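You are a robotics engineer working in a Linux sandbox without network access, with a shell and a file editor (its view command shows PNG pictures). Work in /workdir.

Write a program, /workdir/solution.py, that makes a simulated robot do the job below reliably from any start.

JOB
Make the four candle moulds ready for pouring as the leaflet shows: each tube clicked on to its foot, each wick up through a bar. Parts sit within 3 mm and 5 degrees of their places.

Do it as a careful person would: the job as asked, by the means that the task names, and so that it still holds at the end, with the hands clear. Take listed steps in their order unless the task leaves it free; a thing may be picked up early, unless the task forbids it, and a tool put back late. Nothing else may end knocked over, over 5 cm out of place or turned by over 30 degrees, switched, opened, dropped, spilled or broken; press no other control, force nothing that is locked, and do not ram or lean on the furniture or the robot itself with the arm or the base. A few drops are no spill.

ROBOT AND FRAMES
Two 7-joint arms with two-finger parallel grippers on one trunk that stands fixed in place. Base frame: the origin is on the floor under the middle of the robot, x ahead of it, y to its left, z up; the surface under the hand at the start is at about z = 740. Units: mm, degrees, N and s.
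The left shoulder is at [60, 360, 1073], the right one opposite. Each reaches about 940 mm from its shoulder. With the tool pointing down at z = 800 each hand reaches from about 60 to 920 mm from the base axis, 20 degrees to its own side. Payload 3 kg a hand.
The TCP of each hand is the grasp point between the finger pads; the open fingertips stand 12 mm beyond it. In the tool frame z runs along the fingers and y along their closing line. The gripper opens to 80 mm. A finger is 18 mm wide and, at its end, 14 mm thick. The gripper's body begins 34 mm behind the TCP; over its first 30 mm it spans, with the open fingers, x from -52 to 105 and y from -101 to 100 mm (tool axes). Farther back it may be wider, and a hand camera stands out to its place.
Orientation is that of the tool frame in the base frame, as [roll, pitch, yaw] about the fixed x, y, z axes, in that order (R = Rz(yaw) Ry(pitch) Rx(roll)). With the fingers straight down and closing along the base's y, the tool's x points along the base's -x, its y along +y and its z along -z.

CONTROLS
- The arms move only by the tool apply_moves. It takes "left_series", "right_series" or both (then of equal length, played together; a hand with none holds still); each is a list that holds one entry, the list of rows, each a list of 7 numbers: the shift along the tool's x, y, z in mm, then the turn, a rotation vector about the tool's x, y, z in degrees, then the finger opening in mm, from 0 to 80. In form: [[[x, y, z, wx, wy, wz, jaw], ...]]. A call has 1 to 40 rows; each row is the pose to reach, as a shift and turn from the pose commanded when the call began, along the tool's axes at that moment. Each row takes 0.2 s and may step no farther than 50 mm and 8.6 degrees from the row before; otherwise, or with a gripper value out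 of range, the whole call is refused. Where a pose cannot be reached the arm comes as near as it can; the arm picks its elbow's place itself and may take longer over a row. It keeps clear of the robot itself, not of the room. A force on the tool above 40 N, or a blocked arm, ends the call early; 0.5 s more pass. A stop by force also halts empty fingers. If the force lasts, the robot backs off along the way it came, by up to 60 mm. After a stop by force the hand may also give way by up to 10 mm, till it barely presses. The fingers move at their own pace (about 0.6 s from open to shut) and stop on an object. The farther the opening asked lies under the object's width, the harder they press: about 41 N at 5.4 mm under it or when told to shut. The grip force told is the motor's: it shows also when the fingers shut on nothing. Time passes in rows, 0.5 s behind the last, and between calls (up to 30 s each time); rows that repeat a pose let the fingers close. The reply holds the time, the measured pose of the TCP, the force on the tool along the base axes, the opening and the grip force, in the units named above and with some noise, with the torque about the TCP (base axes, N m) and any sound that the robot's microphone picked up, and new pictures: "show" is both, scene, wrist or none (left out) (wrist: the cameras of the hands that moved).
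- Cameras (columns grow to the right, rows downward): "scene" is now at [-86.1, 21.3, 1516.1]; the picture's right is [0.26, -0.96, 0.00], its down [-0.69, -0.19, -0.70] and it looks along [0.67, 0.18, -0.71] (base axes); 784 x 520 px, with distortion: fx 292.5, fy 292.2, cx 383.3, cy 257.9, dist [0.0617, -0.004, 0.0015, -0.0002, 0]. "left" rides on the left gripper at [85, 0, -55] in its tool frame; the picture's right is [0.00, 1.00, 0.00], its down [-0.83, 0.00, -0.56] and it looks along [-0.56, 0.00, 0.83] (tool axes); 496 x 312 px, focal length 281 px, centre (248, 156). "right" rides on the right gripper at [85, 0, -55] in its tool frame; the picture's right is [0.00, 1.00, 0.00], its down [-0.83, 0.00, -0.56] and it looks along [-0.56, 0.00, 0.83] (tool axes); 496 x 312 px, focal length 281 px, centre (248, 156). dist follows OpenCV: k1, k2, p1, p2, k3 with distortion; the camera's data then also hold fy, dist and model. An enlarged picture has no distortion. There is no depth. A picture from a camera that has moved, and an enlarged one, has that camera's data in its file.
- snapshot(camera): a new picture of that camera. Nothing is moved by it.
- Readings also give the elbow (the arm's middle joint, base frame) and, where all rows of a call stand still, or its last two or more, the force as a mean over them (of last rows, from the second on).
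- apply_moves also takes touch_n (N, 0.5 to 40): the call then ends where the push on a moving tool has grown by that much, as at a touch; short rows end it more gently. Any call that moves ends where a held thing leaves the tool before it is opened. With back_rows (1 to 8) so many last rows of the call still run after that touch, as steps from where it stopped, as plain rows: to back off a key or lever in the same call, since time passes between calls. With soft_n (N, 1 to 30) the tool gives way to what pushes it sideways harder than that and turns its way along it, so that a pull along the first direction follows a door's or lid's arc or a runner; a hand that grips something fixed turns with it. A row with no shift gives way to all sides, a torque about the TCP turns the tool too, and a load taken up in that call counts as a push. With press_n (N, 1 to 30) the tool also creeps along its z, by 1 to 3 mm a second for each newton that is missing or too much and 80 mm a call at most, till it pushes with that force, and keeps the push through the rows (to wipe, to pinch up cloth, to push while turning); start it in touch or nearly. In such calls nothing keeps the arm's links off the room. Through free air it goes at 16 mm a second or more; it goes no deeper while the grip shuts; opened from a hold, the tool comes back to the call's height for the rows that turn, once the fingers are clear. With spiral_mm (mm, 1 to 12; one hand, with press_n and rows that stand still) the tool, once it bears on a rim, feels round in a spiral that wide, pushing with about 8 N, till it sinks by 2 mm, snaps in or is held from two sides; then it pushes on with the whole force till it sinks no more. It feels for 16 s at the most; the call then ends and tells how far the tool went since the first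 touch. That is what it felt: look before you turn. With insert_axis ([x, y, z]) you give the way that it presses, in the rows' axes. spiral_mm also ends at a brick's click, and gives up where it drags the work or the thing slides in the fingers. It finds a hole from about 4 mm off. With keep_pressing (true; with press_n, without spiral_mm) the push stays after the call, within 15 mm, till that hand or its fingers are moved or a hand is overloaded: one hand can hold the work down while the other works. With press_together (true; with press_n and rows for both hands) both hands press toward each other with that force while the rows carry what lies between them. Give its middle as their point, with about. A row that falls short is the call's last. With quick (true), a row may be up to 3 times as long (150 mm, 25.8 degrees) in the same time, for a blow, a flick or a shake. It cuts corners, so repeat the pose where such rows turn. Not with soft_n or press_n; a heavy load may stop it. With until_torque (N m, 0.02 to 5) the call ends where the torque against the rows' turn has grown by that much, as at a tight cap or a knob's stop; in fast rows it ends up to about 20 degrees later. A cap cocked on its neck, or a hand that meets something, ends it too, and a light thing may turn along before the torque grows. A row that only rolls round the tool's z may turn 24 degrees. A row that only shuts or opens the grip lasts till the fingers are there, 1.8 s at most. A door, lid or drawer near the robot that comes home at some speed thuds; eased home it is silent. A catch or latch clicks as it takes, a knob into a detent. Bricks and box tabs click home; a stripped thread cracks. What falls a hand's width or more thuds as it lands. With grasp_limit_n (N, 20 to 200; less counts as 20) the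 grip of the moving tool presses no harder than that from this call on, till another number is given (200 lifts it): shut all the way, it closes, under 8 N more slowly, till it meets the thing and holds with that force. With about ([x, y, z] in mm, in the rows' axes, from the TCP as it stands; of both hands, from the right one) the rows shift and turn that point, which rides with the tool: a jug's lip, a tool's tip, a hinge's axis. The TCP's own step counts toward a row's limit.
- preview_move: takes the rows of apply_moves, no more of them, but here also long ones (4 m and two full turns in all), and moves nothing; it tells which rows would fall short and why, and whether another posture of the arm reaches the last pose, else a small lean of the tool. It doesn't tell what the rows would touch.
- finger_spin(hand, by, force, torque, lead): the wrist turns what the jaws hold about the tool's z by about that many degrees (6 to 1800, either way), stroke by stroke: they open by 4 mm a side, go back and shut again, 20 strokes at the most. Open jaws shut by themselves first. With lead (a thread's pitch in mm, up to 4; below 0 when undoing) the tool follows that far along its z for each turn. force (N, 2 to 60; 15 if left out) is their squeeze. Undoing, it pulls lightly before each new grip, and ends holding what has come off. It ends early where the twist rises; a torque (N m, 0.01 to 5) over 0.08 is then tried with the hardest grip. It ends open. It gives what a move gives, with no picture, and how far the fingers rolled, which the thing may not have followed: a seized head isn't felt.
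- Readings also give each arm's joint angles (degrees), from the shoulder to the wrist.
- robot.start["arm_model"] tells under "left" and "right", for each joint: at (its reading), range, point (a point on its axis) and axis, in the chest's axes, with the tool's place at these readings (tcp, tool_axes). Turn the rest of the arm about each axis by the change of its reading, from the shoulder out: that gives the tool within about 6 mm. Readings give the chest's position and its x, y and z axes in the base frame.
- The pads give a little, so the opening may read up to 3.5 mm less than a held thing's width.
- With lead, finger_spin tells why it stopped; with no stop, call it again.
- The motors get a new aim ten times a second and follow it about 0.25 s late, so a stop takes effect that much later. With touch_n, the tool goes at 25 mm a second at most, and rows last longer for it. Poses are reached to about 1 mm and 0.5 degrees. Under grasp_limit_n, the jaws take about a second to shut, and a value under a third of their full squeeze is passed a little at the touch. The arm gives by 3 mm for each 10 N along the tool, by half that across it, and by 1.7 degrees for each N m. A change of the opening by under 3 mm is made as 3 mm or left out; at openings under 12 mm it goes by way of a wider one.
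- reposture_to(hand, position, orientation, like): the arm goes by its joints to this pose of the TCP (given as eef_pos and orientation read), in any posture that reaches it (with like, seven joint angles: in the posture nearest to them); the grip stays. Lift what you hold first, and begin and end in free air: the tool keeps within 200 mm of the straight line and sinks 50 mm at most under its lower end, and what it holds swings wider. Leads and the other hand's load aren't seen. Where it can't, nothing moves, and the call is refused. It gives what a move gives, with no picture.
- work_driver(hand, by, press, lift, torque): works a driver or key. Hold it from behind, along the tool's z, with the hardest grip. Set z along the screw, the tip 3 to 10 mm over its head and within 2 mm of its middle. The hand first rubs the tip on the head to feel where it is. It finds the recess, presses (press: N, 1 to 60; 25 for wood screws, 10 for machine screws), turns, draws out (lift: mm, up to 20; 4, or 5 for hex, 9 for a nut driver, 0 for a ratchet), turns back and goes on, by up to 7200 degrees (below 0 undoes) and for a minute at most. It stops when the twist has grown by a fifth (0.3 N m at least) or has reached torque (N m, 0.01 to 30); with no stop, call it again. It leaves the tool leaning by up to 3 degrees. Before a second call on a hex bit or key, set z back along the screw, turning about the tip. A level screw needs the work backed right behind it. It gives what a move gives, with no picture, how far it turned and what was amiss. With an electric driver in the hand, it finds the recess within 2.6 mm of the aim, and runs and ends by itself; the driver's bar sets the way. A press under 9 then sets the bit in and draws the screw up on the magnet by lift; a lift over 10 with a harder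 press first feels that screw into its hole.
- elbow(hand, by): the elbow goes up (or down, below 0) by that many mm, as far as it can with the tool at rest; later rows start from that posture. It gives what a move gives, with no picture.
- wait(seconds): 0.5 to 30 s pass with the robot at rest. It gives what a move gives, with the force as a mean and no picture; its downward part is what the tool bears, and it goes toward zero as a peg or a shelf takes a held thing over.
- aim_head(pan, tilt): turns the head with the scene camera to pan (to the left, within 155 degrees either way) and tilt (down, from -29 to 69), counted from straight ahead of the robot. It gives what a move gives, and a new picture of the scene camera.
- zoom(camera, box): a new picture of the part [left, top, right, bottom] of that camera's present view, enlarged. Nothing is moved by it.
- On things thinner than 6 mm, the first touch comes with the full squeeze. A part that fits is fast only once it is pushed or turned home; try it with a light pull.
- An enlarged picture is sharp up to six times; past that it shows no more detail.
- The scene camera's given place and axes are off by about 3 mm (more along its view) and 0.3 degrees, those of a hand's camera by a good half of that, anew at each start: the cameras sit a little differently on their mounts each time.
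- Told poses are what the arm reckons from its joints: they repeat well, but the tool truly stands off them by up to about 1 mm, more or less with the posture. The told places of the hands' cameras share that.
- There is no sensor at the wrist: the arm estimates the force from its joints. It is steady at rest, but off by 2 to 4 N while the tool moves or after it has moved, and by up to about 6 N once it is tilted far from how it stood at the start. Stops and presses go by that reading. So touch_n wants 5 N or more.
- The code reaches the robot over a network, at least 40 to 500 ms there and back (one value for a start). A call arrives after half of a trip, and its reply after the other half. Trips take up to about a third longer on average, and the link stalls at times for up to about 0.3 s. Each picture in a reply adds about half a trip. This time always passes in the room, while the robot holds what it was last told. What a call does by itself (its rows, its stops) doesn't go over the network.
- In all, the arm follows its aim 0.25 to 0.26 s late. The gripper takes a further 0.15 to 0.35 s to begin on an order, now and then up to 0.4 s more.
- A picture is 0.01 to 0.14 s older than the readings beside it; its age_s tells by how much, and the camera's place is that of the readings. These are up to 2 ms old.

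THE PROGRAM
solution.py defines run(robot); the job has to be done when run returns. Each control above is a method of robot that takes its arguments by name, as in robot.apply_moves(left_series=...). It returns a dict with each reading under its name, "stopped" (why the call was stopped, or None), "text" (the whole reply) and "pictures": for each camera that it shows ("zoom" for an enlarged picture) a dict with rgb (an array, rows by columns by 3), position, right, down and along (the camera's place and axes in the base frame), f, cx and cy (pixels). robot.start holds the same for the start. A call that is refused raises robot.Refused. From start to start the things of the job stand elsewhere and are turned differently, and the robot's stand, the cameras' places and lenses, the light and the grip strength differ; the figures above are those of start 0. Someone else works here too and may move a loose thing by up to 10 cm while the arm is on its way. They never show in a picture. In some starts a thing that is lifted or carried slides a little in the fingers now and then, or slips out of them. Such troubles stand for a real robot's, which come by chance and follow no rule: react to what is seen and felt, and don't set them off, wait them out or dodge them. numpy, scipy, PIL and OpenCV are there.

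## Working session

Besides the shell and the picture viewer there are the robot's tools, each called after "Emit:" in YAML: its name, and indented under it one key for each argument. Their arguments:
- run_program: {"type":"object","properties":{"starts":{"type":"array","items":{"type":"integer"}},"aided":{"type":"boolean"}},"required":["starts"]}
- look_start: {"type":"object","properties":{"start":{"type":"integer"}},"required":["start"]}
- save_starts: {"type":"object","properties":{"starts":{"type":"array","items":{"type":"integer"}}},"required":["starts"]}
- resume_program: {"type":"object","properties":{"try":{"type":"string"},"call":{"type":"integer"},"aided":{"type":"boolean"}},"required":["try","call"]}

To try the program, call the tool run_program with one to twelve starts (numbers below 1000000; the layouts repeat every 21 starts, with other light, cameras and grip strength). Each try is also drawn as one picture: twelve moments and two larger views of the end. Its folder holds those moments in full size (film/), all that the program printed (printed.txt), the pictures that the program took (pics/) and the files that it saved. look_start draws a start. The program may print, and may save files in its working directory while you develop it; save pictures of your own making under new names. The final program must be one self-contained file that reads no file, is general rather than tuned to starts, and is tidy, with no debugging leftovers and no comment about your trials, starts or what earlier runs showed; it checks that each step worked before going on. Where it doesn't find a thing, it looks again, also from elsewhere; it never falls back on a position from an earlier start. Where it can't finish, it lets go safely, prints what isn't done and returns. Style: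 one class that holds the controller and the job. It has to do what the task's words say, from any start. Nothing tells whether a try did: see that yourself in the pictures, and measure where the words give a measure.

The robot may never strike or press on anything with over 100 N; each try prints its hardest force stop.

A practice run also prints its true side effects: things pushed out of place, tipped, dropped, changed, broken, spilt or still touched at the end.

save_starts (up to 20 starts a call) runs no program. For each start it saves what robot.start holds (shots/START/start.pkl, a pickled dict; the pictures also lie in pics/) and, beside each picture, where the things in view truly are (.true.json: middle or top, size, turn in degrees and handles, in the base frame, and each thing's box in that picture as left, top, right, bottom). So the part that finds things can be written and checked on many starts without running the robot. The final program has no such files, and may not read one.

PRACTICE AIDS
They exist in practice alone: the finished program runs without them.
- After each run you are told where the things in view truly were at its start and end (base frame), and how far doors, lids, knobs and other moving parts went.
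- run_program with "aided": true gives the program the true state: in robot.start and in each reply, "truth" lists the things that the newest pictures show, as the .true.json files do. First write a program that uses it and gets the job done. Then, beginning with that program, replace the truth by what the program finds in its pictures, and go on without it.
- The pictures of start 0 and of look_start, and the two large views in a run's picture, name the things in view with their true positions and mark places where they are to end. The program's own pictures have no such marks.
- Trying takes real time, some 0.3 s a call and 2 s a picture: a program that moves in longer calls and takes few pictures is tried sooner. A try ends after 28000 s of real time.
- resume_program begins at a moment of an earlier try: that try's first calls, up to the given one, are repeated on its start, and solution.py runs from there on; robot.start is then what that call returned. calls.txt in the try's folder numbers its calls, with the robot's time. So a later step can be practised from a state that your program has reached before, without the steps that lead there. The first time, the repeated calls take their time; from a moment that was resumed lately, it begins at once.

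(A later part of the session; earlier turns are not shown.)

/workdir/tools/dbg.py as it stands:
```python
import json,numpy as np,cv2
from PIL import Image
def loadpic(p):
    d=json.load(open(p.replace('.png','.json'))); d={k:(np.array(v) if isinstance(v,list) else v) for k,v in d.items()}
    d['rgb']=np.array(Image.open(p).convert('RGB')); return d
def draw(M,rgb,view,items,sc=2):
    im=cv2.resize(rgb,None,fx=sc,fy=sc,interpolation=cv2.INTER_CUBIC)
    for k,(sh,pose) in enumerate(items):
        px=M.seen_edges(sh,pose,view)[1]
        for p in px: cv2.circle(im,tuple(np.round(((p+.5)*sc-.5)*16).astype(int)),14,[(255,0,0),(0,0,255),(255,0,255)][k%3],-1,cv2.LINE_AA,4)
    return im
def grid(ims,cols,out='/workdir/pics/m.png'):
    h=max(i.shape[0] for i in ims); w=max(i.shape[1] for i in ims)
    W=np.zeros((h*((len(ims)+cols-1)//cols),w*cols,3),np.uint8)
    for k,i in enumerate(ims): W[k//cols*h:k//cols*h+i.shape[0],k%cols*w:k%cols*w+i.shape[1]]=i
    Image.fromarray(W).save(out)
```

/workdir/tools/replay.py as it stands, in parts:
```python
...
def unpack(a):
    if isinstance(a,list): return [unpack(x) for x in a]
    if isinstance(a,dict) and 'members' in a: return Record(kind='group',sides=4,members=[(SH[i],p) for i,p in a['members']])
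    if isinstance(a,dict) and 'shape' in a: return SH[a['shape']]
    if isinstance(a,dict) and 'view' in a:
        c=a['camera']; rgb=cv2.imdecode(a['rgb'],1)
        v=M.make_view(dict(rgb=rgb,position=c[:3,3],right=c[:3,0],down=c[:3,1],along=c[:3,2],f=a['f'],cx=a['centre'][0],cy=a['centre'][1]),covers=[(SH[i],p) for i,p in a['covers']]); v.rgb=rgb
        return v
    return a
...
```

```bash
cd /workdir && cat src/e_job.py
```

```text
# ---------------------------------------------------------------------------- the job

PARKED = {"left": shift(250, 780, 1050) @ turn(Z * 60) @ DOWN,
          "right": shift(380, -600, 1050) @ turn(Z * -40) @ DOWN}
SEEN = 0.42      # the least support for a thing to count as seen
DEPTH = 440      # how far in front of the base parts are looked for
SPREAD = 670     # how far to the sides of the base parts are looked for
EASY = 4.5       # a move that costs less isn't worth splitting in two
TOUCH = 7        # the force at which a part counts as set down
PUSHES = 26, 34  # forces tried in turn to click a tube home
MAX_TRIES = 8    # for each seat


class MouldAssembler:
    """Controls the robot and does the job. A step that goes wrong raises RuntimeError."""

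    def __init__(self, robot):
        self.robot, self.state = robot, dict(robot.start)
        self.arms = [make_arm(robot.start, name) for name in ("left", "right")]
        self.table, self.head_offset = 740.0, np.zeros(3)
        self.seats = make_seats()
        shapes = [BASE, LEAFLET, BOARD, BOARD] + sorted(
            (seat.shape for seat in self.seats), key=lambda shape: shape.kind != "tube")
        self.things = [Record(shape=shape, pose=None, seat=None, tries=0) for shape in shapes]
        self.base, self.leaflet = self.things[:2]
        self.mistaken = []  # shapes and places that a closer look did not bear out
        self.clicked = False

    # ------------------------------------------------------------------------ moving

    def tool(self, arm):
        pose = shift(self.state[f"{arm.name}_eef_pos"])
        pose[:3, :3] = Rotation.from_euler("xyz", self.state[f"{arm.name}_orientation"],
                                           degrees=True).as_matrix()
        return pose

    def gap(self, arm):
        return self.state[f"{arm.name}_finger_gap"]

    def take_in(self, arm, reply):
        """Notes the readings of a move, and whether the held thing is still there."""
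        self.state.update(reply)
        heard = " ".join(line for line in reply["text"].splitlines() if "heard" in line)
        self.clicked |= "snap" in heard or "click" in heard
        if arm.load and ("left the tool" in str(reply["stopped"])
                         or self.gap(arm) < min(arm.grip.least, 8)):
            self.forget(arm.load)
            arm.load = None
            raise RuntimeError("it slipped out of the fingers")

    def play(self, arm, poses, origin=None, **options):
        """Runs the tool through the poses; returns why it was stopped, if it was.

        origin: the pose last commanded, where something has kept the tool from getting there.
        """
        for first in range(0, len(poses), 40):
            steps = inv(self.tool(arm) if origin is None else origin) @ poses[first:first + 40]
            rows = np.column_stack([steps[:, :3, 3], rotation_vector(steps),
                                    np.full(len(steps), arm.opening)])
            series = {f"{arm.name}_series": [rows.tolist()]}
            self.take_in(arm, self.robot.apply_moves(**series, **options))
            if self.state["stopped"]:
                return self.state["stopped"]
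        return None

    def line(self, arm, *stations, step=25.0, **options):
        poses = poses_along([self.tool(arm), *stations], step)
        return self.play(arm, poses + [stations[-1]], **options)

    def go(self, arm, *stations, step=25.0):
        """A move along straight lines that has to arrive."""
        stopped = self.line(arm, *stations, step=step)
        if not stopped and apart(self.tool(arm), stations[-1])[0] > 2:  # it began while pressing
            self.line(arm, stations[-1], step=step)
        self.check_arrival(arm, stations[-1])

    def travel(self, arm, goal):
        """Goes to the goal clear of everything known, with the other arm out of the way."""
        if goal is not PARKED[arm.name]:
            self.park([other for other in self.arms if other is not arm])
        start, room = self.tool(arm), self.room(arm.load)
        joints = np.array(self.state[f"{arm.name}_joint angles"])
        if apart(start, goal)[0] < 120 and abs(postures(arm, goal[None])[1] - joints).max() < 35:
            gaps = gaps_along(arm, [start] + poses_along([start, goal], 15), room)
            if gaps.min() > max(2, 0.7 * min(gaps[0], gaps[-1])) and not arm.load:
                return self.go(arm, goal)
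        load = carry(arm.held, arm.load.shape.corners) if arm.load else [12 * Z]
        for up, across, down in routes(arm, start, goal, load, room):
            if apart(start, up[-1])[0] > 1:
                self.go(arm, *up[1:], step=35)
            self.reposture(arm, across)
            return self.go(arm, *down[1:], step=35)
        raise RuntimeError(f"the {arm.name} arm has no clear way")

    def reposture(self, arm, joints):
        """Swings the arm through rows of joint angles, in as few legs as it accepts."""
        goal = linkage(arm, joints)[2][-1]
        angles = Rotation.from_matrix(goal[:3, :3]).as_euler("xyz", degrees=True)
        try:
            self.take_in(arm, self.robot.reposture_to(
                hand=arm.name, position=goal[:3, 3].tolist(), orientation=angles.tolist(),
                like=joints[-1].tolist()))
        except self.robot.Refused:
            if len(joints) < 4:
                raise
            for half in np.array_split(joints, 2):
                self.reposture(arm, half)
        self.check_arrival(arm, goal)

    def check_arrival(self, arm, goal):
        if self.state["stopped"] or max(apart(self.tool(arm), goal)) > 4:
            why = self.state["stopped"] or "out of reach"
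            raise RuntimeError(f"the {arm.name} arm did not arrive ({why})")

    def park(self, arms):
        for arm in arms:
            if max(apart(self.tool(arm), PARKED[arm.name])) > 10:
                self.travel(arm, PARKED[arm.name])

    def set_fingers(self, arm, opening):
        arm.opening = float(opening)
        self.play(arm, [self.tool(arm)] * 2)

    def known(self, *but):
        return [thing for thing in self.things
                if thing.pose is not None and not any(thing is other for other in but)]

    def loose(self, shape=None):
        """The known parts that aren't in a seat: all of them, or those of one shape."""
        return [thing for thing in self.known(*self.things[:4])
                if not thing.seat and (shape is None or thing.shape is shape)]

    def room(self, *but):
        """What an arm has to keep clear of."""
        things = self.known(*but)
        clouds = [carry(thing.pose, thing.shape.cloud) for thing in things]
        wall = 1090.0
        if self.leaflet.pose is not None:
            wall = carry(self.leaflet.pose, LEAFLET.corners)[:, 0].max() + 60
        top = max([cloud[:, 2].max() for cloud, thing in zip(clouds, things)
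                   if thing is not self.leaflet] + [self.table + 122])
        return Record(points=np.vstack(clouds + [np.zeros((0, 3))]), table=self.table, top=top,
                      wall=np.r_[-X, -wall])

    # ------------------------------------------------------------------------ seeing

    def enlarged(self, camera, box):
        return self.robot.zoom(camera=camera, box=[int(v) for v in box])["pictures"]["zoom"]

    def calibrate(self, arm):
        """Finds how the hand's camera sits on its mount, from the look of the open fingers."""
        arm.eye = make_view(self.robot.start["pictures"][arm.name])
        arm.eye.camera = inv(self.tool(arm)) @ arm.eye.camera
        if self.gap(arm) < 79:
            self.set_fingers(arm, 80)
        views = [make_view(self.enlarged(arm.name, (left, 220, left + 146, 312)))
                 for left in (30, 320)]
        for view in views:
            view.camera, view.faint = arm.eye.camera, 0.04
        starts = [slide(FINGER_EDGES, [shift(-0.8 * k, 0, 0.6 * k)], view, 4, 0.3)[0][1]
                  for k in (-2, 0, 2) for view in views]
        score, pose = best_first(fit(FINGER_EDGES, start, views, (2, 2, 2, 0.05, 0.05, 0.05),
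                                     np.eye(4), (0.8, 0.4, 0.2, 0.1)) for start in starts)[0]
        if score > 0.55:
            arm.lens = inv(arm.eye.camera) @ inv(pose) @ arm.eye.camera

    def fingers(self, arm):
        return [(FINGER, self.tool(arm) @ shift(0, side * (self.gap(arm) / 2 + 7.5), -10))
                for side in (1, -1)]

    def close_up(self, arm, points, margin):
        """An enlarged picture of the hand's camera that takes in the points."""
        local = carry(inv(self.tool(arm)), points)
        border = margin * pixels_per_mm(arm.eye, local.mean(0))
        pixels, size = project(arm.eye, local), arm.eye.size
        low, high = np.clip([pixels.min(0) - border, pixels.max(0) + border], 0, size)
        span = size * max(*(high - low) / size, 1 / 5)
        corner = np.clip((low + high - span) / 2, 0, size - span)
        picture = self.enlarged(arm.name, [*corner, *corner + span])
        return make_view(picture, arm.lens, self.fingers(arm))

    def focus(self, view, thing):
        """Lets all other things hide this one in the view."""
        view.covers = view.fingers + [(other.shape, other.pose) for other in self.known(thing)
                                      if other.shape is not BOARD]
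        return view

    def mosaic(self, camera, low, high, size, columns):
        """Enlargements of a part of a camera's picture, joined."""
        span = size * (high[0] - low[0] + 10 * (columns - 1)) / columns / size[0]
        low = np.minimum(low, size - span)
        rows = int(np.ceil((high[1] - low[1] - 10) / (span[1] - 10)))
        lefts, tops = (np.linspace(low[i], max(high[i] - span[i], low[i]), count)
                       for i, count in enumerate((columns, rows)))
        return stitch([self.enlarged(camera, (*corner, *corner + span))
                       for corner in product(lefts, tops)])

    def head_view(self, pan=8):
        self.park(self.arms)
        whole = make_view(self.robot.aim_head(pan=pan, tilt=45)["pictures"]["scene"])
        area = list(product((310, 1050), (-560, 900), (self.table, self.table + 200)))
        pixels = project(whole, carry(turn(Z * (pan - 8)), area))
        low, high = np.clip([pixels.min(0), pixels.max(0)], 0, whole.size)
        view = make_view(self.mosaic("scene", low, high, whole.size, 3))
        view.camera[:3, 3] += self.head_offset
        return view

    def hover_over(self, place):
        """Holds the nearer hand's camera high over a place, looking down; returns its arm."""
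        arm = min(self.arms, key=lambda a: length(place[:2] - a.points[0, :2]))
        away = place[:2] - arm.points[0, :2]
        eye = shift(*arm.points[0, :2] + unit(away) * np.clip(length(away), 380, 830),
                    self.table + 320)
        tools = eye @ np.array(spins(ROUND)) @ FLIP @ inv(arm.eye.camera)
        costs = postures(arm, tools)[0] - gaps_along(arm, tools, self.room())
        self.travel(arm, tools[costs.argmin()])
        return arm

    def view_from_above(self, place):
        arm = self.hover_over(place)
        picture = self.mosaic(arm.name, np.zeros(2), arm.eye.size - (0, 6), arm.eye.size, 2)
        return make_view(picture, arm.lens, self.fingers(arm))

    def floor(self, place):
        """The height of what a thing at this place would lie on."""
        heights = [self.table]
        for thing in self.known(self.leaflet):
            extent = thing.shape.corners.max(0)
            if thing.shape.radius > 100 and all(abs(carry(inv(thing.pose), place))[:2] < extent[:2]):
                heights.append(self.table + 2 * extent[2])
        return max(heights)

    def is_fast(self, thing):
        """Whether a thing can't have left its place since it was last seen."""
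        if not thing.seat:
            return thing.shape.kind in ("board", "leaflet")
        return thing.shape.kind == "tube" or any(
            seat is thing.seat for part in self.things if part.seat for seat in part.seat.below)

    def verify(self, thing, view):
        """Corrects a thing's pose by a view in which it should show, or else forgets it."""
        shape, pose = thing.shape, thing.pose
        if (pose is None or self.is_fast(thing)
                or seen_edges(shape, pose, self.focus(view, thing))[3] < 0.55):
            return
        if thing.seat or not view.fingers:
            there = track(shape, pose, view, 8, (5, 5, 2, 2, 2, 2))[0] > 0.3
        elif thing is self.base:
            there = self.follow_base(view, 110, (10, 10, 0.5, 0.01, 0.01, 3))
        else:
            score, thing.pose = identify(shape, pose, view, self.floors(thing))
            there = score > SEEN
        if not there:
            self.forget(thing)

    def follow_base(self, view, reach=4, doubt=(1, 1, 0.3, 0.01, 0.01, 0.1)):
        """Corrects the base's pose by what a hand's camera shows of it and of the parts in it."""
        parts = [(part.shape, part.seated) for part in self.known()
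                 if part.seat and part.shape.kind in ("foot", "tube")]
        group = Record(kind="group", sides=4, members=[(BASE, np.eye(4))] + parts)
        view.covers = view.fingers + [(thing.shape, thing.pose) for thing in self.known()
                                      if thing.shape.radius < 100
                                      and (thing.shape.kind == "bar" or not thing.seat)]
        upright = shift(Z * (self.table + 12 - self.base.pose[2, 3])) @ self.base.pose
        score, pose = track(group, upright, view, reach, doubt)
        if score > SEEN:
            self.note(self.base, level(BASE, pose))
        return score > SEEN

    def take_stock(self, view, things):
        """Finds those of the things in the view whose place is unknown or has changed."""
        for thing in [self.base] + self.things[:0:-1]:
            self.verify(thing, view)
        view.covers = list(view.fingers)
        for thing in self.known():
            account_for(thing.shape, thing.pose, view)
        for usual, shape in product((True, False), {id(t.shape): t.shape for t in things}.values()):
            missing = [thing for thing in things if thing.shape is shape and thing.pose is None]
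            rests, large = shape.rests if usual else shape.odd_rests, shape.radius > 100
            if not (missing and rests):
                continue
            spots = spots_in(view, self.table + rests[0][0][2, 3], 200 if large else 100)
            floor = (lambda place: self.table) if large else self.floor
            for score, pose in sweep(shape, rests, view, spots, floor, 6 + 4 * len(missing)):
                if missing and score > SEEN and self.is_free(shape, pose):
                    self.note(missing.pop(0), pose)
                    account_for(shape, pose, view)

    def is_free(self, shape, pose):
        """Whether a thing could be at this pose, for all that is known."""
        if self.base.pose is not None:
            ahead, aside, _ = (pose - self.base.pose)[:3, 3]
< truncated lines 294-443 >
...f.loose():
            earlier = self.seats[:[seat.shape is thing.shape for seat in self.seats].index(True)]
            if thing.shape.kind in ("tube", "bar") and apart(thing.pose, self.base.pose)[0] < 300:
                now, later = self.room(*self.loose()), self.room(*self.loose())
                later.points = np.vstack([now.points] + [
                    carry(self.base.pose @ seat.pose, seat.shape.cloud) for seat in earlier])
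                before, after = (self.picking_cost(thing.shape, thing.pose, room)
                                 for room in (now, later))
                if after > before + 3:
                    found.append(thing)
        return found

    # ------------------------------------------------------------------------ handling

    def floors(self, thing):
        """The heights that the lowest point of a thing may have."""
        standing = thing.shape.kind == "wick" and thing.pose[2, 2] > 0.9
        heights = [self.table, self.table + (11 if standing else 8)]  # wicks stand in a rack
        return np.array(heights + [height for height in [bottom(thing.shape, thing.pose)]
                                   if height > heights[1] + 4])

    def approach(self, thing, seat):
        """Looks at a thing from ever closer until two pictures agree; returns the move for it."""
        shape, first = thing.shape, None
        for _ in range(12):
            move, expected = self.plan(thing, seat), thing.pose
            if move:
                arm, move.arm.opening = move.arm, move.grip.wide
                self.travel(arm, move.pick @ shift(0, 0, -45 if first else -95))
            elif not first:
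                arm = self.hover_over(expected[:3, 3])
            elif seat:
                first = self.bring(self.obstacle(thing, seat), None)
                continue
            else:
                raise RuntimeError("no grip reaches a part that is in the way")
            view = self.close_up(arm, carry(expected, shape.corners), 8 if first else 22)
            self.focus(view, thing)
            if first:
                pose = settle(shape, expected, [first, view], self.floors(thing))[1]
                score, pose = fit(shape, pose, [view], (1, 1, 0.02, 0.02, 0.02, 1),
                                  slacks=(0.6, 0.3))
                if score > SEEN:
                    move.goal = move.place @ inv(move.pick) @ expected
                    thing.pose, move.pick = pose, pose @ inv(expected) @ move.pick
                    if max(apart(pose, expected)) < 3:
                        return move
                    continue
            score, thing.pose = identify(shape, expected, view, self.floors(thing))
            first = view if score > SEEN and not first else None
            if score <= SEEN:
                self.forget(thing)
                self.mistaken.append((shape, expected))
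                self.take_stock(self.view_from_above(expected[:3, 3]), [thing])
                if thing.pose is None:
                    break
        self.forget(thing)
        raise RuntimeError("it is not where it was seen")

    def take_hold(self, arm, thing, hold, tool):
        """Moves the open fingers round a thing, shuts them and lifts it a little."""
        above = self.tool(arm)
        near = tool @ shift(0, 0, -6)
        self.play(arm, poses_along([above, near], 4) + poses_along([near, tool], 1.5) + [tool],
                  touch_n=12)
        if apart(self.tool(arm), tool)[0] > 3.5:
            self.line(arm, above)
            raise RuntimeError("something is in the way of the fingers")
        self.set_fingers(arm, 0)
        if not hold.least < self.gap(arm) < hold.most:
            self.set_fingers(arm, max(hold.wide, min(self.gap(arm) + 6, 80)))
            self.line(arm, above)
            raise RuntimeError("the fingers did not close on it")
        arm.load, arm.grip, arm.held = thing, hold, inv(self.tool(arm)) @ thing.pose
        arm.held[1, 3] = 0
        self.go(arm, shift(6 * Z) @ self.tool(arm), step=3)

    def drag(self, thing, move):
        """Sets a fingertip on the thing and draws it along the table."""
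        arm, way = move.arm, (move.place - move.pick)[:3, 3] * (1, 1, 0)
        self.go(arm, shift(6 * Z) @ move.pick, step=8)
        self.line(arm, shift(-14 * Z) @ move.pick, step=1.5, touch_n=TOUCH)
        start = self.tool(arm)
        if apart(start, move.pick)[0] > 12:
            raise RuntimeError("the fingertip does not meet it")
        self.line(arm, shift(way) @ start, step=3, press_n=TOUCH,
                  insert_axis=(-start[2, :3]).tolist())
        thing.pose = shift((self.tool(arm) - start)[:3, 3] * (1, 1, 0)) @ thing.pose
        self.go(arm, shift(40 * Z) @ self.tool(arm), step=10)

    def release(self, arm):
        """Opens the fingers a little and lifts them off the thing."""
        thing, arm.load = arm.load, None
        thing.pose = self.tool(arm) @ arm.held
        self.set_fingers(arm, arm.grip.ajar)
        self.go(arm, shift(60 * Z) @ self.tool(arm), step=12)

    def sight(self, arm, points):
        """Measures how the part sits in the fingers, in a picture that also shows the points."""
        thing, tool = arm.load, self.tool(arm)
        view = self.close_up(arm, np.vstack([carry(tool @ arm.held, thing.shape.corners), points]), 12)
        score, held = in_hand(thing.shape, arm.held, tool, self.focus(view, thing))
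        if score < SEEN:
            raise RuntimeError("it does not sit in the fingers as it should")
        arm.held, thing.pose = held, tool @ held
        return view

    def lower(self, arm, goal, force):
        """Lowers the held thing till it bears with that force; returns its height over the goal."""
        tool = goal @ inv(arm.held)
        deepest = shift(-Z * (2 + 0.7 * force)) @ tool  # the arm gives by that much
        if not self.line(arm, tool, deepest, step=1.5, touch_n=force):
            self.play(arm, [self.tool(arm)] * 2, origin=deepest)
        return (self.tool(arm) @ arm.held - goal)[2, 3]

    def line_up(self, arm, seat, local):
        """Brings the held part, by sight, exactly over the pose `local` of the base's frame."""
        def tool_at(height):
            return shift(height * Z) @ self.base.pose @ local @ inv(arm.held)

        self.travel(arm, tool_at(seat.entry + 20))
        outline = carry(self.base.pose @ local, seat.shape.corners)
        for look in range(4):
            before = tool_at(0)
            seen = self.follow_base(self.sight(arm, outline[outline[:, 2] < outline[:, 2].min() + 12]))
            if look and not seen:
                raise RuntimeError("its seat is not where it was")
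            if gaps_along(arm, [tool_at(3)], self.room(arm.load))[0] <= 0:
                raise RuntimeError("it has slid too far in the fingers")
            for _ in range(4):
                if max(apart(self.tool(arm), tool_at(seat.lead + 7))) > 0.3:
                    self.go(arm, tool_at(seat.lead + 7), step=15)
            if look and max(apart(before, tool_at(0))) < 2:
                return

    def put_in(self, arm, seat, goal):
        """Puts the held part into its seat and makes sure that it sits there."""
        thing, local = arm.load, inv(self.base.pose) @ goal
        for _ in range(3):
            self.line_up(arm, seat, local)
            above, self.clicked = self.tool(arm), False
            if self.lower(arm, self.base.pose @ local, TOUCH) < seat.play:
                for force in PUSHES if thing.shape.kind == "tube" else ():
                    if not self.clicked:
                        self.lower(arm, self.tool(arm) @ arm.held, force)
                if self.clicked or thing.shape.kind != "tube":
                    break
            self.go(arm, above, step=4)
        else:
            raise RuntimeError("it does not go home")
        for again in (True, True, False):
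            tool = self.tool(arm)
            self.release(arm)
            distance, twist = self.inspect(arm, thing, local)
            if not (again and thing.shape.kind == "bar" and (distance > 1.2 or twist > 2.5)):
                break
            self.take_hold(arm, thing, arm.grip, tool)
            self.go(arm, shift(5 * Z) @ self.base.pose @ local @ inv(arm.held))
            self.lower(arm, self.base.pose @ local, TOUCH)
        if distance > 2.9 or twist > 4.5:
            raise RuntimeError("it sits askew")
        thing.seat = seat
        self.note(thing, self.base.pose @ local)

    def inspect(self, arm, thing, local):
        """Looks at a part just let go; returns by how many mm and degrees it is off its place."""
        shape = thing.shape
        if shape.kind == "tube":
            return 0, 0  # it can't have clicked anywhere else
        view = self.close_up(arm, carry(thing.pose, shape.corners), 14)
        self.follow_base(view)
        goal = self.base.pose @ local
        score, thing.pose = track(shape, goal, self.focus(view, thing), 5, (3, 3, 0.1, 1, 1, 4))
        if score < SEEN:
            raise RuntimeError("it is not to be seen in its place")
        if shape.kind == "bar":
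            wick = min((part for part in self.known() if part.shape.kind == "wick"),
                       key=lambda part: apart(part.pose, goal))
            if track(wick.shape, wick.pose, self.focus(view, wick), 3, (2,) * 3 + (0.1,) * 3)[0] < 0.2:
                raise RuntimeError("the wick does not show above it")
        return apart(thing.pose, goal)

    def set_down(self, arm, goal):
        """Puts the held thing on the table."""
        self.travel(arm, shift(25 * Z) @ goal @ inv(arm.held))
        try:
            self.sight(arm, carry(goal, arm.load.shape.corners))
            self.go(arm, shift(8 * Z) @ goal @ inv(arm.held))
        except RuntimeError:
            if not arm.load:
                raise
        self.lower(arm, goal, TOUCH)
        self.release(arm)

    def put_away(self, arm):
        """Sets the held thing down on a clear spot, in whichever way the grip allows."""
        thing = arm.load
        shape, room = thing.shape, self.room(thing)
        hold = Record(**{**vars(arm.grip), "tool": inv(arm.held)})
        for poses in chain(self.stops(thing, shape.rests), self.stops(thing, shape.odd_rests)):
            costs, tools = min((best_holds(arm, shape, [hold], shift(3 * Z) @ pose, room, False)
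                                for pose in poses), key=lambda option: option[0][0])
            if np.isfinite(costs[0]):
                return self.set_down(arm, tools[0] @ arm.held)
        raise RuntimeError("there is no place to set it down")

    # ------------------------------------------------------------------------ the job

    def part_in(self, seat):
        return next((thing for thing in self.things if thing.seat is seat), None)

    def open_seats(self):
        """The empty seats under which the mould is complete, in the leaflet's order."""
        return [seat for seat in self.seats
                if not self.part_in(seat) and all(map(self.part_in, seat.below))]

    def bring(self, thing, seat):
        """Takes a thing to its seat, by way of the table where need be; without one, aside."""
        for _ in range(6):
            move = self.approach(thing, seat)
            self.go(move.arm, move.pick @ shift(0, 0, -32))
            if move.drag:
                self.drag(thing, move)
                continue
            self.take_hold(move.arm, thing, move.grip, move.pick)
            if move.seat:
                return self.put_in(move.arm, seat, move.goal)
            self.set_down(move.arm, move.goal)
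            if not seat:
                return None
        raise RuntimeError("no grip takes it to its place")

    def blocks(self, thing, seat):
        """Whether a loose thing lies in or over a seat."""
        points = carry(inv(self.base.pose @ seat.pose) @ thing.pose, thing.shape.cloud)
        corners = seat.shape.corners
        return any((length(points[:, :2]) < length(corners[:, :2]).max() + 3)
                   & (points[:, 2] > corners[:, 2].min() - 2))

    def fill(self, seat):
        if seat is self.seats[len(MOULDS)] and seat.tries < 3:
            for thing in self.shut_in():
                self.bring(thing, None)
        self.search(lambda: self.base.pose is not None and self.loose(seat.shape))
        if self.base.pose is None or not self.loose(seat.shape):
            raise RuntimeError("it or the base is nowhere to be seen")
        thing = min(self.loose(seat.shape), key=lambda part: (
            not self.blocks(part, seat), part.tries, apart(part.pose, self.base.pose @ seat.pose)))
        for other in self.loose():
            if other is not thing and self.blocks(other, seat):
                return self.bring(other, None)
        thing.tries += 1
        return self.bring(thing, seat)

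    def recover(self):
        """Empties the hands and looks at where the work broke off, and at the base."""
        places = [self.tool(arm)[:3, 3] for arm in self.arms
                  if apart(self.tool(arm), PARKED[arm.name])[0] > 50]
        for arm in self.arms:
            if arm.load:
                self.put_away(arm)
        for place in places:
            self.take_stock(self.view_from_above(place), self.things)
        if self.base.pose is not None:
            self.take_stock(self.view_from_above(self.base.pose[:3, 3]), self.things)
        self.search(self.all_found)

    def finish(self):
        """Lets go of everything, clears the hands and tells what isn't done."""
        for arm in self.arms:
            if arm.load and not self.attempt("letting go", self.put_away, arm) and arm.load:
                below = shift(Z * (self.table - self.tool(arm)[2, 3])) @ self.tool(arm) @ arm.held
                if self.attempt("letting go", self.lower, arm, below, TOUCH):
                    self.attempt("letting go", self.release, arm)
            self.attempt("clearing the hands", self.park, [arm])
        missing = [seat.name for seat in self.seats if not self.part_in(seat)]
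        print("Not done: " + ", ".join(missing) if missing else "All four moulds are ready.")

    def attempt(self, name, step, *arguments):
        """Runs a step and tells whether it worked."""
        try:
            step(*arguments)
        except (RuntimeError, self.robot.Refused) as trouble:
            print(f"{name}: {trouble}")
            return False
        return True

    def run(self):
        if any(self.attempt("first look", self.first_survey) for _ in range(3)):
            while seats := [seat for seat in self.open_seats() if seat.tries < MAX_TRIES]:
                seats[0].tries += 1
                if not self.attempt(seats[0].name, self.fill, seats[0]):
                    self.attempt("recovering", self.recover)
                if any(arm.load for arm in self.arms):
                    break
        self.finish()


def run(robot):
    MouldAssembler(robot).run()
```

```bash
cd /workdir && sed -n 292,446p src/e_job.py; cat src/z_dev.py
```

```text
        if self.base.pose is not None:
            ahead, aside, _ = (pose - self.base.pose)[:3, 3]
            if ahead < -DEPTH or abs(aside) > SPREAD:
                return False
        if sum(other is shape and apart(pose, at)[0] < 25 for other, at in self.mistaken) > 1:
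            return False
        return not any(overlap(shape, pose, thing.shape, thing.pose) for thing in self.known()
                       if (thing.shape is BOARD) == (shape is BOARD))

    def note(self, thing, pose):
        """Sets a thing's pose; what sits in the base goes along with it."""
        thing.pose = pose
        if thing.seat:
            thing.seated = inv(self.base.pose) @ pose
        for part in self.things if thing is self.base else ():
            if part.seat:
                part.pose = pose @ part.seated

    def forget(self, thing):
        thing.pose = thing.seat = None
        for part in self.things if thing is self.base else ():
            if part.seat:
                part.pose = None

    def first_survey(self):
        """Finds the base, measures it and the table from close by, then finds the rest."""
        for arm in self.arms:
            self.calibrate(arm)
        for pan in (8, 40, -25):
            view = self.head_view(pan)
            self.take_stock(view, [self.base, self.leaflet])
            if self.base.pose is not None:
                break
        else:
            raise RuntimeError("the base is not in sight")
        from_afar = self.base.pose[:3, 3]
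        above = self.view_from_above(from_afar)
        score, pose = track(BASE, self.base.pose, above, 110, (10, 10, 10, 0.05, 0.05, 3))
        if score > SEEN and length(pose[:3, 3] - from_afar) < 25:
            self.base.pose, self.table = level(BASE, pose), pose[2, 3] - 12
            self.head_offset = pose[:3, 3] - from_afar
        view.camera[:3, 3] += self.head_offset
        view.covers, view.taken[:], self.leaflet.pose = [], 0, None
        self.take_stock(view, self.things)
        self.take_stock(above, self.things[4:])
        if self.base.pose is None:
            raise RuntimeError("the base is not where it was seen")
        for end in carry(self.base.pose, [350 * X, -350 * X]):
            self.take_stock(self.view_from_above(end), self.things[4:])
        self.search(self.all_found)

    def all_found(self):
        return all(thing.pose is not None for thing in self.things[4:])

    def search(self, found):
        """Looks with the head, then from above with the hands, until `found` is true."""
        if not found():
            self.take_stock(self.head_view(), self.things)
        for ahead, aside in product((820, 520), (-400, 0, 400)):
            if found():
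                return
            middle = 0 if self.base.pose is None else self.base.pose[1, 3]
            self.take_stock(self.view_from_above(np.array([ahead, middle + aside])), self.things)
        self.mistaken = []

    # ------------------------------------------------------------------------ choosing moves

    def stops(self, thing, rests):
        """Yields, for each of a few clear spots on the bare table, poses to set a thing down in."""
        points = self.room(thing).points[::3, :2]
        spots = [np.array(spot) for spot in product(range(400, 660, 40), range(-400, 440, 40))]
        rated = best_first((min(length(points - spot).min(), 120) - length(spot - (520, 0)) / 8, spot)
                           for spot in spots if length(spot - thing.pose[:2, 3]) > 60)
        taken = []
        for _, spot in rated:
            if len(taken) < 3 and all(length(spot - other) > 100 for other in taken):
                taken.append(spot)
                yield [shift(*spot, self.table - bottom(thing.shape, pose)) @ turn(Z * yaw) @ pose
                       for pose, period in rests for yaw in np.arange(0, period, max(45, period / 4))]

    def plan(self, thing, seat, ignored=()):
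        """The next move of a thing: to its seat or else, as without a seat, to a clear spot."""
        shape, room = thing.shape, self.room(thing, *ignored)
        thing.pose = shift(Z * max(self.table - bottom(shape, thing.pose), 0)) @ thing.pose

        def holds(pose, picking=True):
            return [best_holds(arm, shape, shape.grips, pose, room, picking) for arm in self.arms]

        def best(first, second):
            return cheapest(self.arms, shape.grips, first, second)

        here, move = holds(thing.pose), Record(cost=np.inf)
        there = holds(self.base.pose @ seat.pose, False) if seat else here
        if seat and np.isinf(best(there, there).cost):
            return None
        if np.isinf(best(here, here).cost):
            return self.plan_drag(thing, room)
        if seat:
            move = best(here, there)
            move.seat = seat
        for poses in chain(self.stops(thing, shape.rests), self.stops(thing, shape.odd_rests[:1])):
            if move.cost < EASY:
                break
            for between in map(holds, poses):
                relay = best(here, between)
                relay.cost += min(best(between, there).cost, 30) + 2.5 if seat else 0
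                move = min(move, relay, key=lambda option: option.cost)
            if np.isfinite(move.cost):
                break
        return move if np.isfinite(move.cost) else None

    def plan_drag(self, thing, room):
        """A move that draws a low thing, under one fingertip, to where a grip reaches it."""
        cloud = carry(thing.pose, thing.shape.cloud)
        top = shift(*thing.pose[:2, 3], cloud[:, 2].max())
        touches = [best_holds(arm, TOUCHES, TOUCHES.grips, top, room) for arm in self.arms]
        move = cheapest(self.arms, TOUCHES.grips, touches, touches)
        if np.ptp(cloud[:, 2]) > 58 or np.isinf(move.cost):
            return None
        floor = max(map(self.floor, cloud[::len(cloud) // 40 + 1]))
        others = KDTree(room.points[room.points[:, 2] > floor + 2])
        move.cost, move.drag = np.inf, True
        for way in np.vstack([ring(12, 30, 0), ring(12, 60, 0)]):
            gaps = [others.query(cloud + k * way)[0].min() for k in np.linspace(0, 1, 5)]
            if min(gaps) > min(gaps[0] - 1, 4) and gaps_along(
                    move.arm, [shift(way) @ move.pick], room)[0] > 2:
                cost = self.picking_cost(thing.shape, shift(way) @ thing.pose, room)
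                if cost < move.cost:
                    move.cost, move.place = cost, shift(way) @ move.pick
        return move if np.isfinite(move.cost) else None

    def picking_cost(self, shape, pose, room):
        extras = [hold.cost for hold in shape.grips]
        return min(min(best_holds(arm, shape, shape.grips, pose, room)[0] + extras)
                   for arm in self.arms)

    def obstacle(self, thing, seat):
        """The loose part that is most in the way of moving this one."""
        others = [other for other in self.loose() if other is not thing]
        move = self.plan(thing, seat, others)
        if not (move and others):
            raise RuntimeError("no grip reaches it")
        tools = [shift(way) @ tool for tool in (move.pick, move.place)
                 for way in ways_out(tool, tool is move.pick)]
        hand = Record(**{**vars(move.arm), "opening": move.grip.wide})
        return min(others, key=lambda other: gaps_along(
            hand, tools, self.room(*self.known(other))).sum())

    def shut_in(self):
        """The loose tubes and bars that no hand would reach once the moulds stand beside them."""
        found = []
        for thing in self.loose():
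            earlier = self.seats[:[seat.shape is thing.shape for seat in self.seats].index(True)]
            if thing.shape.kind in ("tube", "bar") and apart(thing.pose, self.base.pose)[0] < 300:
                now, later = self.room(*self.loose()), self.room(*self.loose())


# ==== DEV ====
import sys, time, pickle, os, traceback
np.set_printoptions(precision=1, suppress=True, linewidth=200)
_D=Record(n=0,truth=[],job=None,calls=0)
def _p(pose):
    return '%s tilt%.1f yaw%.1f'%(pose[:3,3].round(1),angle(pose[:3,2],Z),np.degrees(np.arctan2(pose[1,0],pose[0,0])))
def _d(a,b): return 'd%s r%s'%((a[:3,3]-b[:3,3]).round(1),rotation_vector(a@inv(b)).round(1))
def _truth(shape,pose):
    c=[t for t in _D.truth if t['name'].split()[-1]==shape.kind.replace('group','base')]
    if not c: return ''
    t=min(c,key=lambda t:length(t['centre']-pose[:3,3]))
    return ' TRUE err%s yaw%.0f tilt%.0f'%((pose[:3,3]-t['centre']).round(1),t['yaw'],t['tilt'])
def _e(t):
    c=[length(x['centre']-t.pose[:3,3]) for x in _D.truth if x['name'].split()[-1]==t.shape.kind]
    return '(E%.0f)'%min(c) if c and min(c)>3.5 and t is not _D.job.things[4] else ''
_mv=make_view
def make_view(picture,*a,**k):
    v=_mv(picture,*a,**k); v.rgb=picture['rgb']; v.call=_D.calls; return v
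def _draw(tag,view,items):
    _D.n+=1; sc=2 if view.size[0]<600 else 1
    im=cv2.resize(view.rgb,None,fx=sc,fy=sc,interpolation=cv2.INTER_CUBIC)
    for k,(sh,pose) in enumerate(items):
        for p in seen_edges(sh,pose,view,None if len(items)<3 else [])[1]: cv2.circle(im,tuple(np.round(((p+.5)*sc-.5)*16).astype(int).tolist()),8+8*sc,[(255,0,0),(0,0,255),(255,0,255)][k%3],-1,cv2.LINE_AA,4)
    cv2.imwrite('o/%03d.jpg'%_D.n,im[...,::-1]); return '#%03d'%_D.n
def _sid(sh):
    return -1 if sh is FINGER else [i for i,t in enumerate(_D.job.things) if t.shape is sh][0]
def _pack(a):
    if isinstance(a,Record) and hasattr(a,'tones'): return dict(view=1,rgb=cv2.imencode('.png',a.rgb)[1],camera=a.camera,f=a.f,centre=a.centre,covers=[(_sid(s),p) for s,p in a.covers])
    if isinstance(a,Record) and hasattr(a,'members'): return dict(shape=0,members=[(_sid(s),p) for s,p in a.members])
    if isinstance(a,Record) and hasattr(a,'edges'): return dict(shape=_sid(a))
    if isinstance(a,list): return [_pack(x) for x in a]
    return a
def _wrap(name):
    f=globals()[name]
    def g(shape,pose,*a,**k):
        r=f(shape,pose,*a,**k)
        if 'self' in sys._getframe(1).f_locals and shape.kind!='fingers' and sys._getframe(1).f_code.co_name!='verify':
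            v=[x for x in a if isinstance(x,(Record,list))][0]; v=v[-1] if isinstance(v,list) else v
            P=a[0]@r[1] if name=='in_hand' else r[1]
            print('   ',name,shape.kind,'%.2f'%r[0],_p(P),_d(r[1],pose),_truth(shape,P),_draw(name,v,[(shape,P)]))
            pickle.dump((name,_pack([shape,pose,*a]),k,r,_D.truth),open('o/%03d.pkl'%_D.n,'wb'))
        return r
    globals()[name]=g
for _n in ('track','settle','identify','in_hand','fit'): _wrap(_n)
class _Robot:
    def __init__(s,r): s.r=r; s.start=r.start; s.Refused=r.Refused
    def __getattr__(s,n):
        def call(**k):
            try: r=getattr(s.r,n)(**k); _D.calls+=1
            except s.Refused as e: print('    REFUSED',n,e); raise
            if r.get('truth') and r.get('pictures'): _D.truth=r['truth']
            return r
        return call
class Dev(MouldAssembler):
    def play(s,arm,poses,origin=None,**o):
        r=super().play(arm,poses,origin,**o)
        if not poses: return r
        snd=[l for l in s.state['text'].split('\n') if 'sound' in l or 'heard' in l or 'click' in l]
        if r or o or snd or max(apart(s.tool(arm),poses[-1]))>2 or (len(poses)==2 and poses[0] is poses[1]):
            print('    c%d'%_D.calls,arm.name[0],len(poses),o or '','at',s.tool(arm)[:3,3],_d(s.tool(arm),poses[-1]),'F',s.state[arm.name+'_force'],'gap',s.gap(arm),'part z%.1f'%(s.tool(arm)@arm.held)[2,3] if arm.load else '',r or '',snd or '')
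        if not r and max(apart(s.tool(arm),poses[-1]))>4 and not o: print('      TEXT',[l for l in s.state['text'].split('\n') if not l.startswith(('left_','right_','chest','head','t:'))])
        return r
    def inspect(s,*a):
        r=super().inspect(*a); print('    inspect %.1f mm %.1f deg'%r); return r
    def lower(s,*a):
        r=super().lower(*a); print('    height %.1f'%r); return r
    def first_survey(s):
        super().first_survey(); pickle.dump([t.pose for t in s.things],open('things.pkl','wb'))
    def attempt(s,name,*a):
        r=super().attempt('!!! c%d '%_D.calls+name,*a)
        if not r: print('    at c%d'%_D.calls,s.state.get('stopped'),[l for l in s.state.get('text','').split('\n') if 'heard' in l])
        return r
    def plan(s,thing,seat,*a):
        t=time.process_time(); m=super().plan(thing,seat,*a)
        if not m: print('  plan NONE',_p(thing.pose)); pickle.dump(([t.pose for t in s.things],[t.seat and t.seat.name for t in s.things]),open('none%d.pkl'%_D.calls,'wb')); return m
        T=np.array([m.pick,m.place]); c=np.column_stack([T[:,:3,3],angle(T[:,:3,2],-Z)*np.sign(T[:,2,0]),postures(m.arm,T)[1][:,[2,6]]])
        print('  plan',m.arm.name,'cost%.1f'%m.cost,'direct' if m.seat else 'RELAY','w%.0f'%m.grip.width,'pick',c[0].round().astype(int),'place',c[1].round().astype(int),'%.1fs'%(time.process_time()-t))
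        return m
    def fill(s,seat):
        print('==',seat.name,'t%.0f call %d cpu%.0f'%(s.state['t'],_D.calls,time.process_time())); return super().fill(seat)
    def take_stock(s,view,things,*a,**k):
        old=[t.pose for t in s.things]; r=super().take_stock(view,things,*a,**k)
        print('  stock c%d'%_D.calls,_draw('stock',view,[(t.shape,t.pose) for t in s.known()]),'; '.join(t.shape.kind+(' LOST' if t.pose is None else str(t.pose[:3,3].round().astype(int))+'t%.0f'%angle(t.pose[:3,2],Z)+_e(t)) for t,o in zip(s.things,old) if t.pose is not o and (o is None or t.pose is None or apart(o,t.pose)[0]>7 or _e(t))))
        return r
def run(robot):
    os.makedirs('o',exist_ok=True); out=sys.stdout; sys.stdout=open('log.txt','w',buffering=1)
    try:
        _D.job=j=Dev(_Robot(robot))
        if os.path.exists('/workdir/src/exp.py'): exec(open('/workdir/src/exp.py').read(),globals()); experiment(j)
        else: j.run()
        print('END t%.0f calls %d cpu %.0f'%(j.state['t'],_D.calls,time.process_time()))
    except Exception: traceback.print_exc(file=sys.stdout)
    sys.stdout=out
```

```bash
cd /workdir && sed -i 's/),covers=\[(SH/),fingers=[(SH/' tools/replay.py && cat tools/grpacc.py && cd tools && timeout 500 python grpacc.py '01[567]*' | tail -25
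```

```text
from replay import *
from multiprocessing import Pool
def job(f):
    d=pickle.load(open(f,'rb'))
    if d[0]!='track' or 'members' not in d[1][0]: return
    r=rec(f); t=[t for t in r.truth if t['name']=='mould base']
    if not t: return
    P=r.args[1].copy()
    if length(P[:3,3]-t[0]['centre'])>2.5: return
    s,Q=track(*r.args); return r.id,s,Q[:3,3]-t[0]['centre']
if __name__=='__main__':
    with Pool(2) as p: R=[x for x in p.map(job,sorted(glob.glob('/workdir/runs/'+sys.argv[1]+'/o/*.pkl')),20) if x]
    print(len(R),np.percentile([x[1] for x in R],[0,5,50]),np.sqrt(np.mean([x[2]**2 for x in R],0)))
    for x in R:
        if x[1]<.48 or length(x[2][:2])>1.9: print(x[0],'%.2f'%x[1],x[2])
523 [0.   0.55 0.71] [0.67 0.62 0.42]
015s5#146  0.78 [1.96 0.35 0.84]
015s5#148  0.77 [1.88 0.38 1.06]
015s5#149  0.60 [2.06 0.28 0.58]
015s7#113  0.00 [ 0.14 -0.36 -0.58]
015s7#132  0.00 [ 0.69  0.13 -0.58]
016s0#095  0.00 [-0.73  0.52  0.05]
016s0#099  0.00 [-0.72  0.58  0.05]
016s15#098  0.00 [-0.53  1.11 -0.08]
016s16#085  0.62 [-1.56  1.22 -0.66]
016s16#096  0.43 [-1.59  0.38 -0.38]
017s20#110  0.50 [ 4.33 -0.26 -0.47]
017s20#166  0.67 [ 3.5  -1.27 -1.01]
017s3#096  0.46 [-0.66  0.2   0.33]
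```

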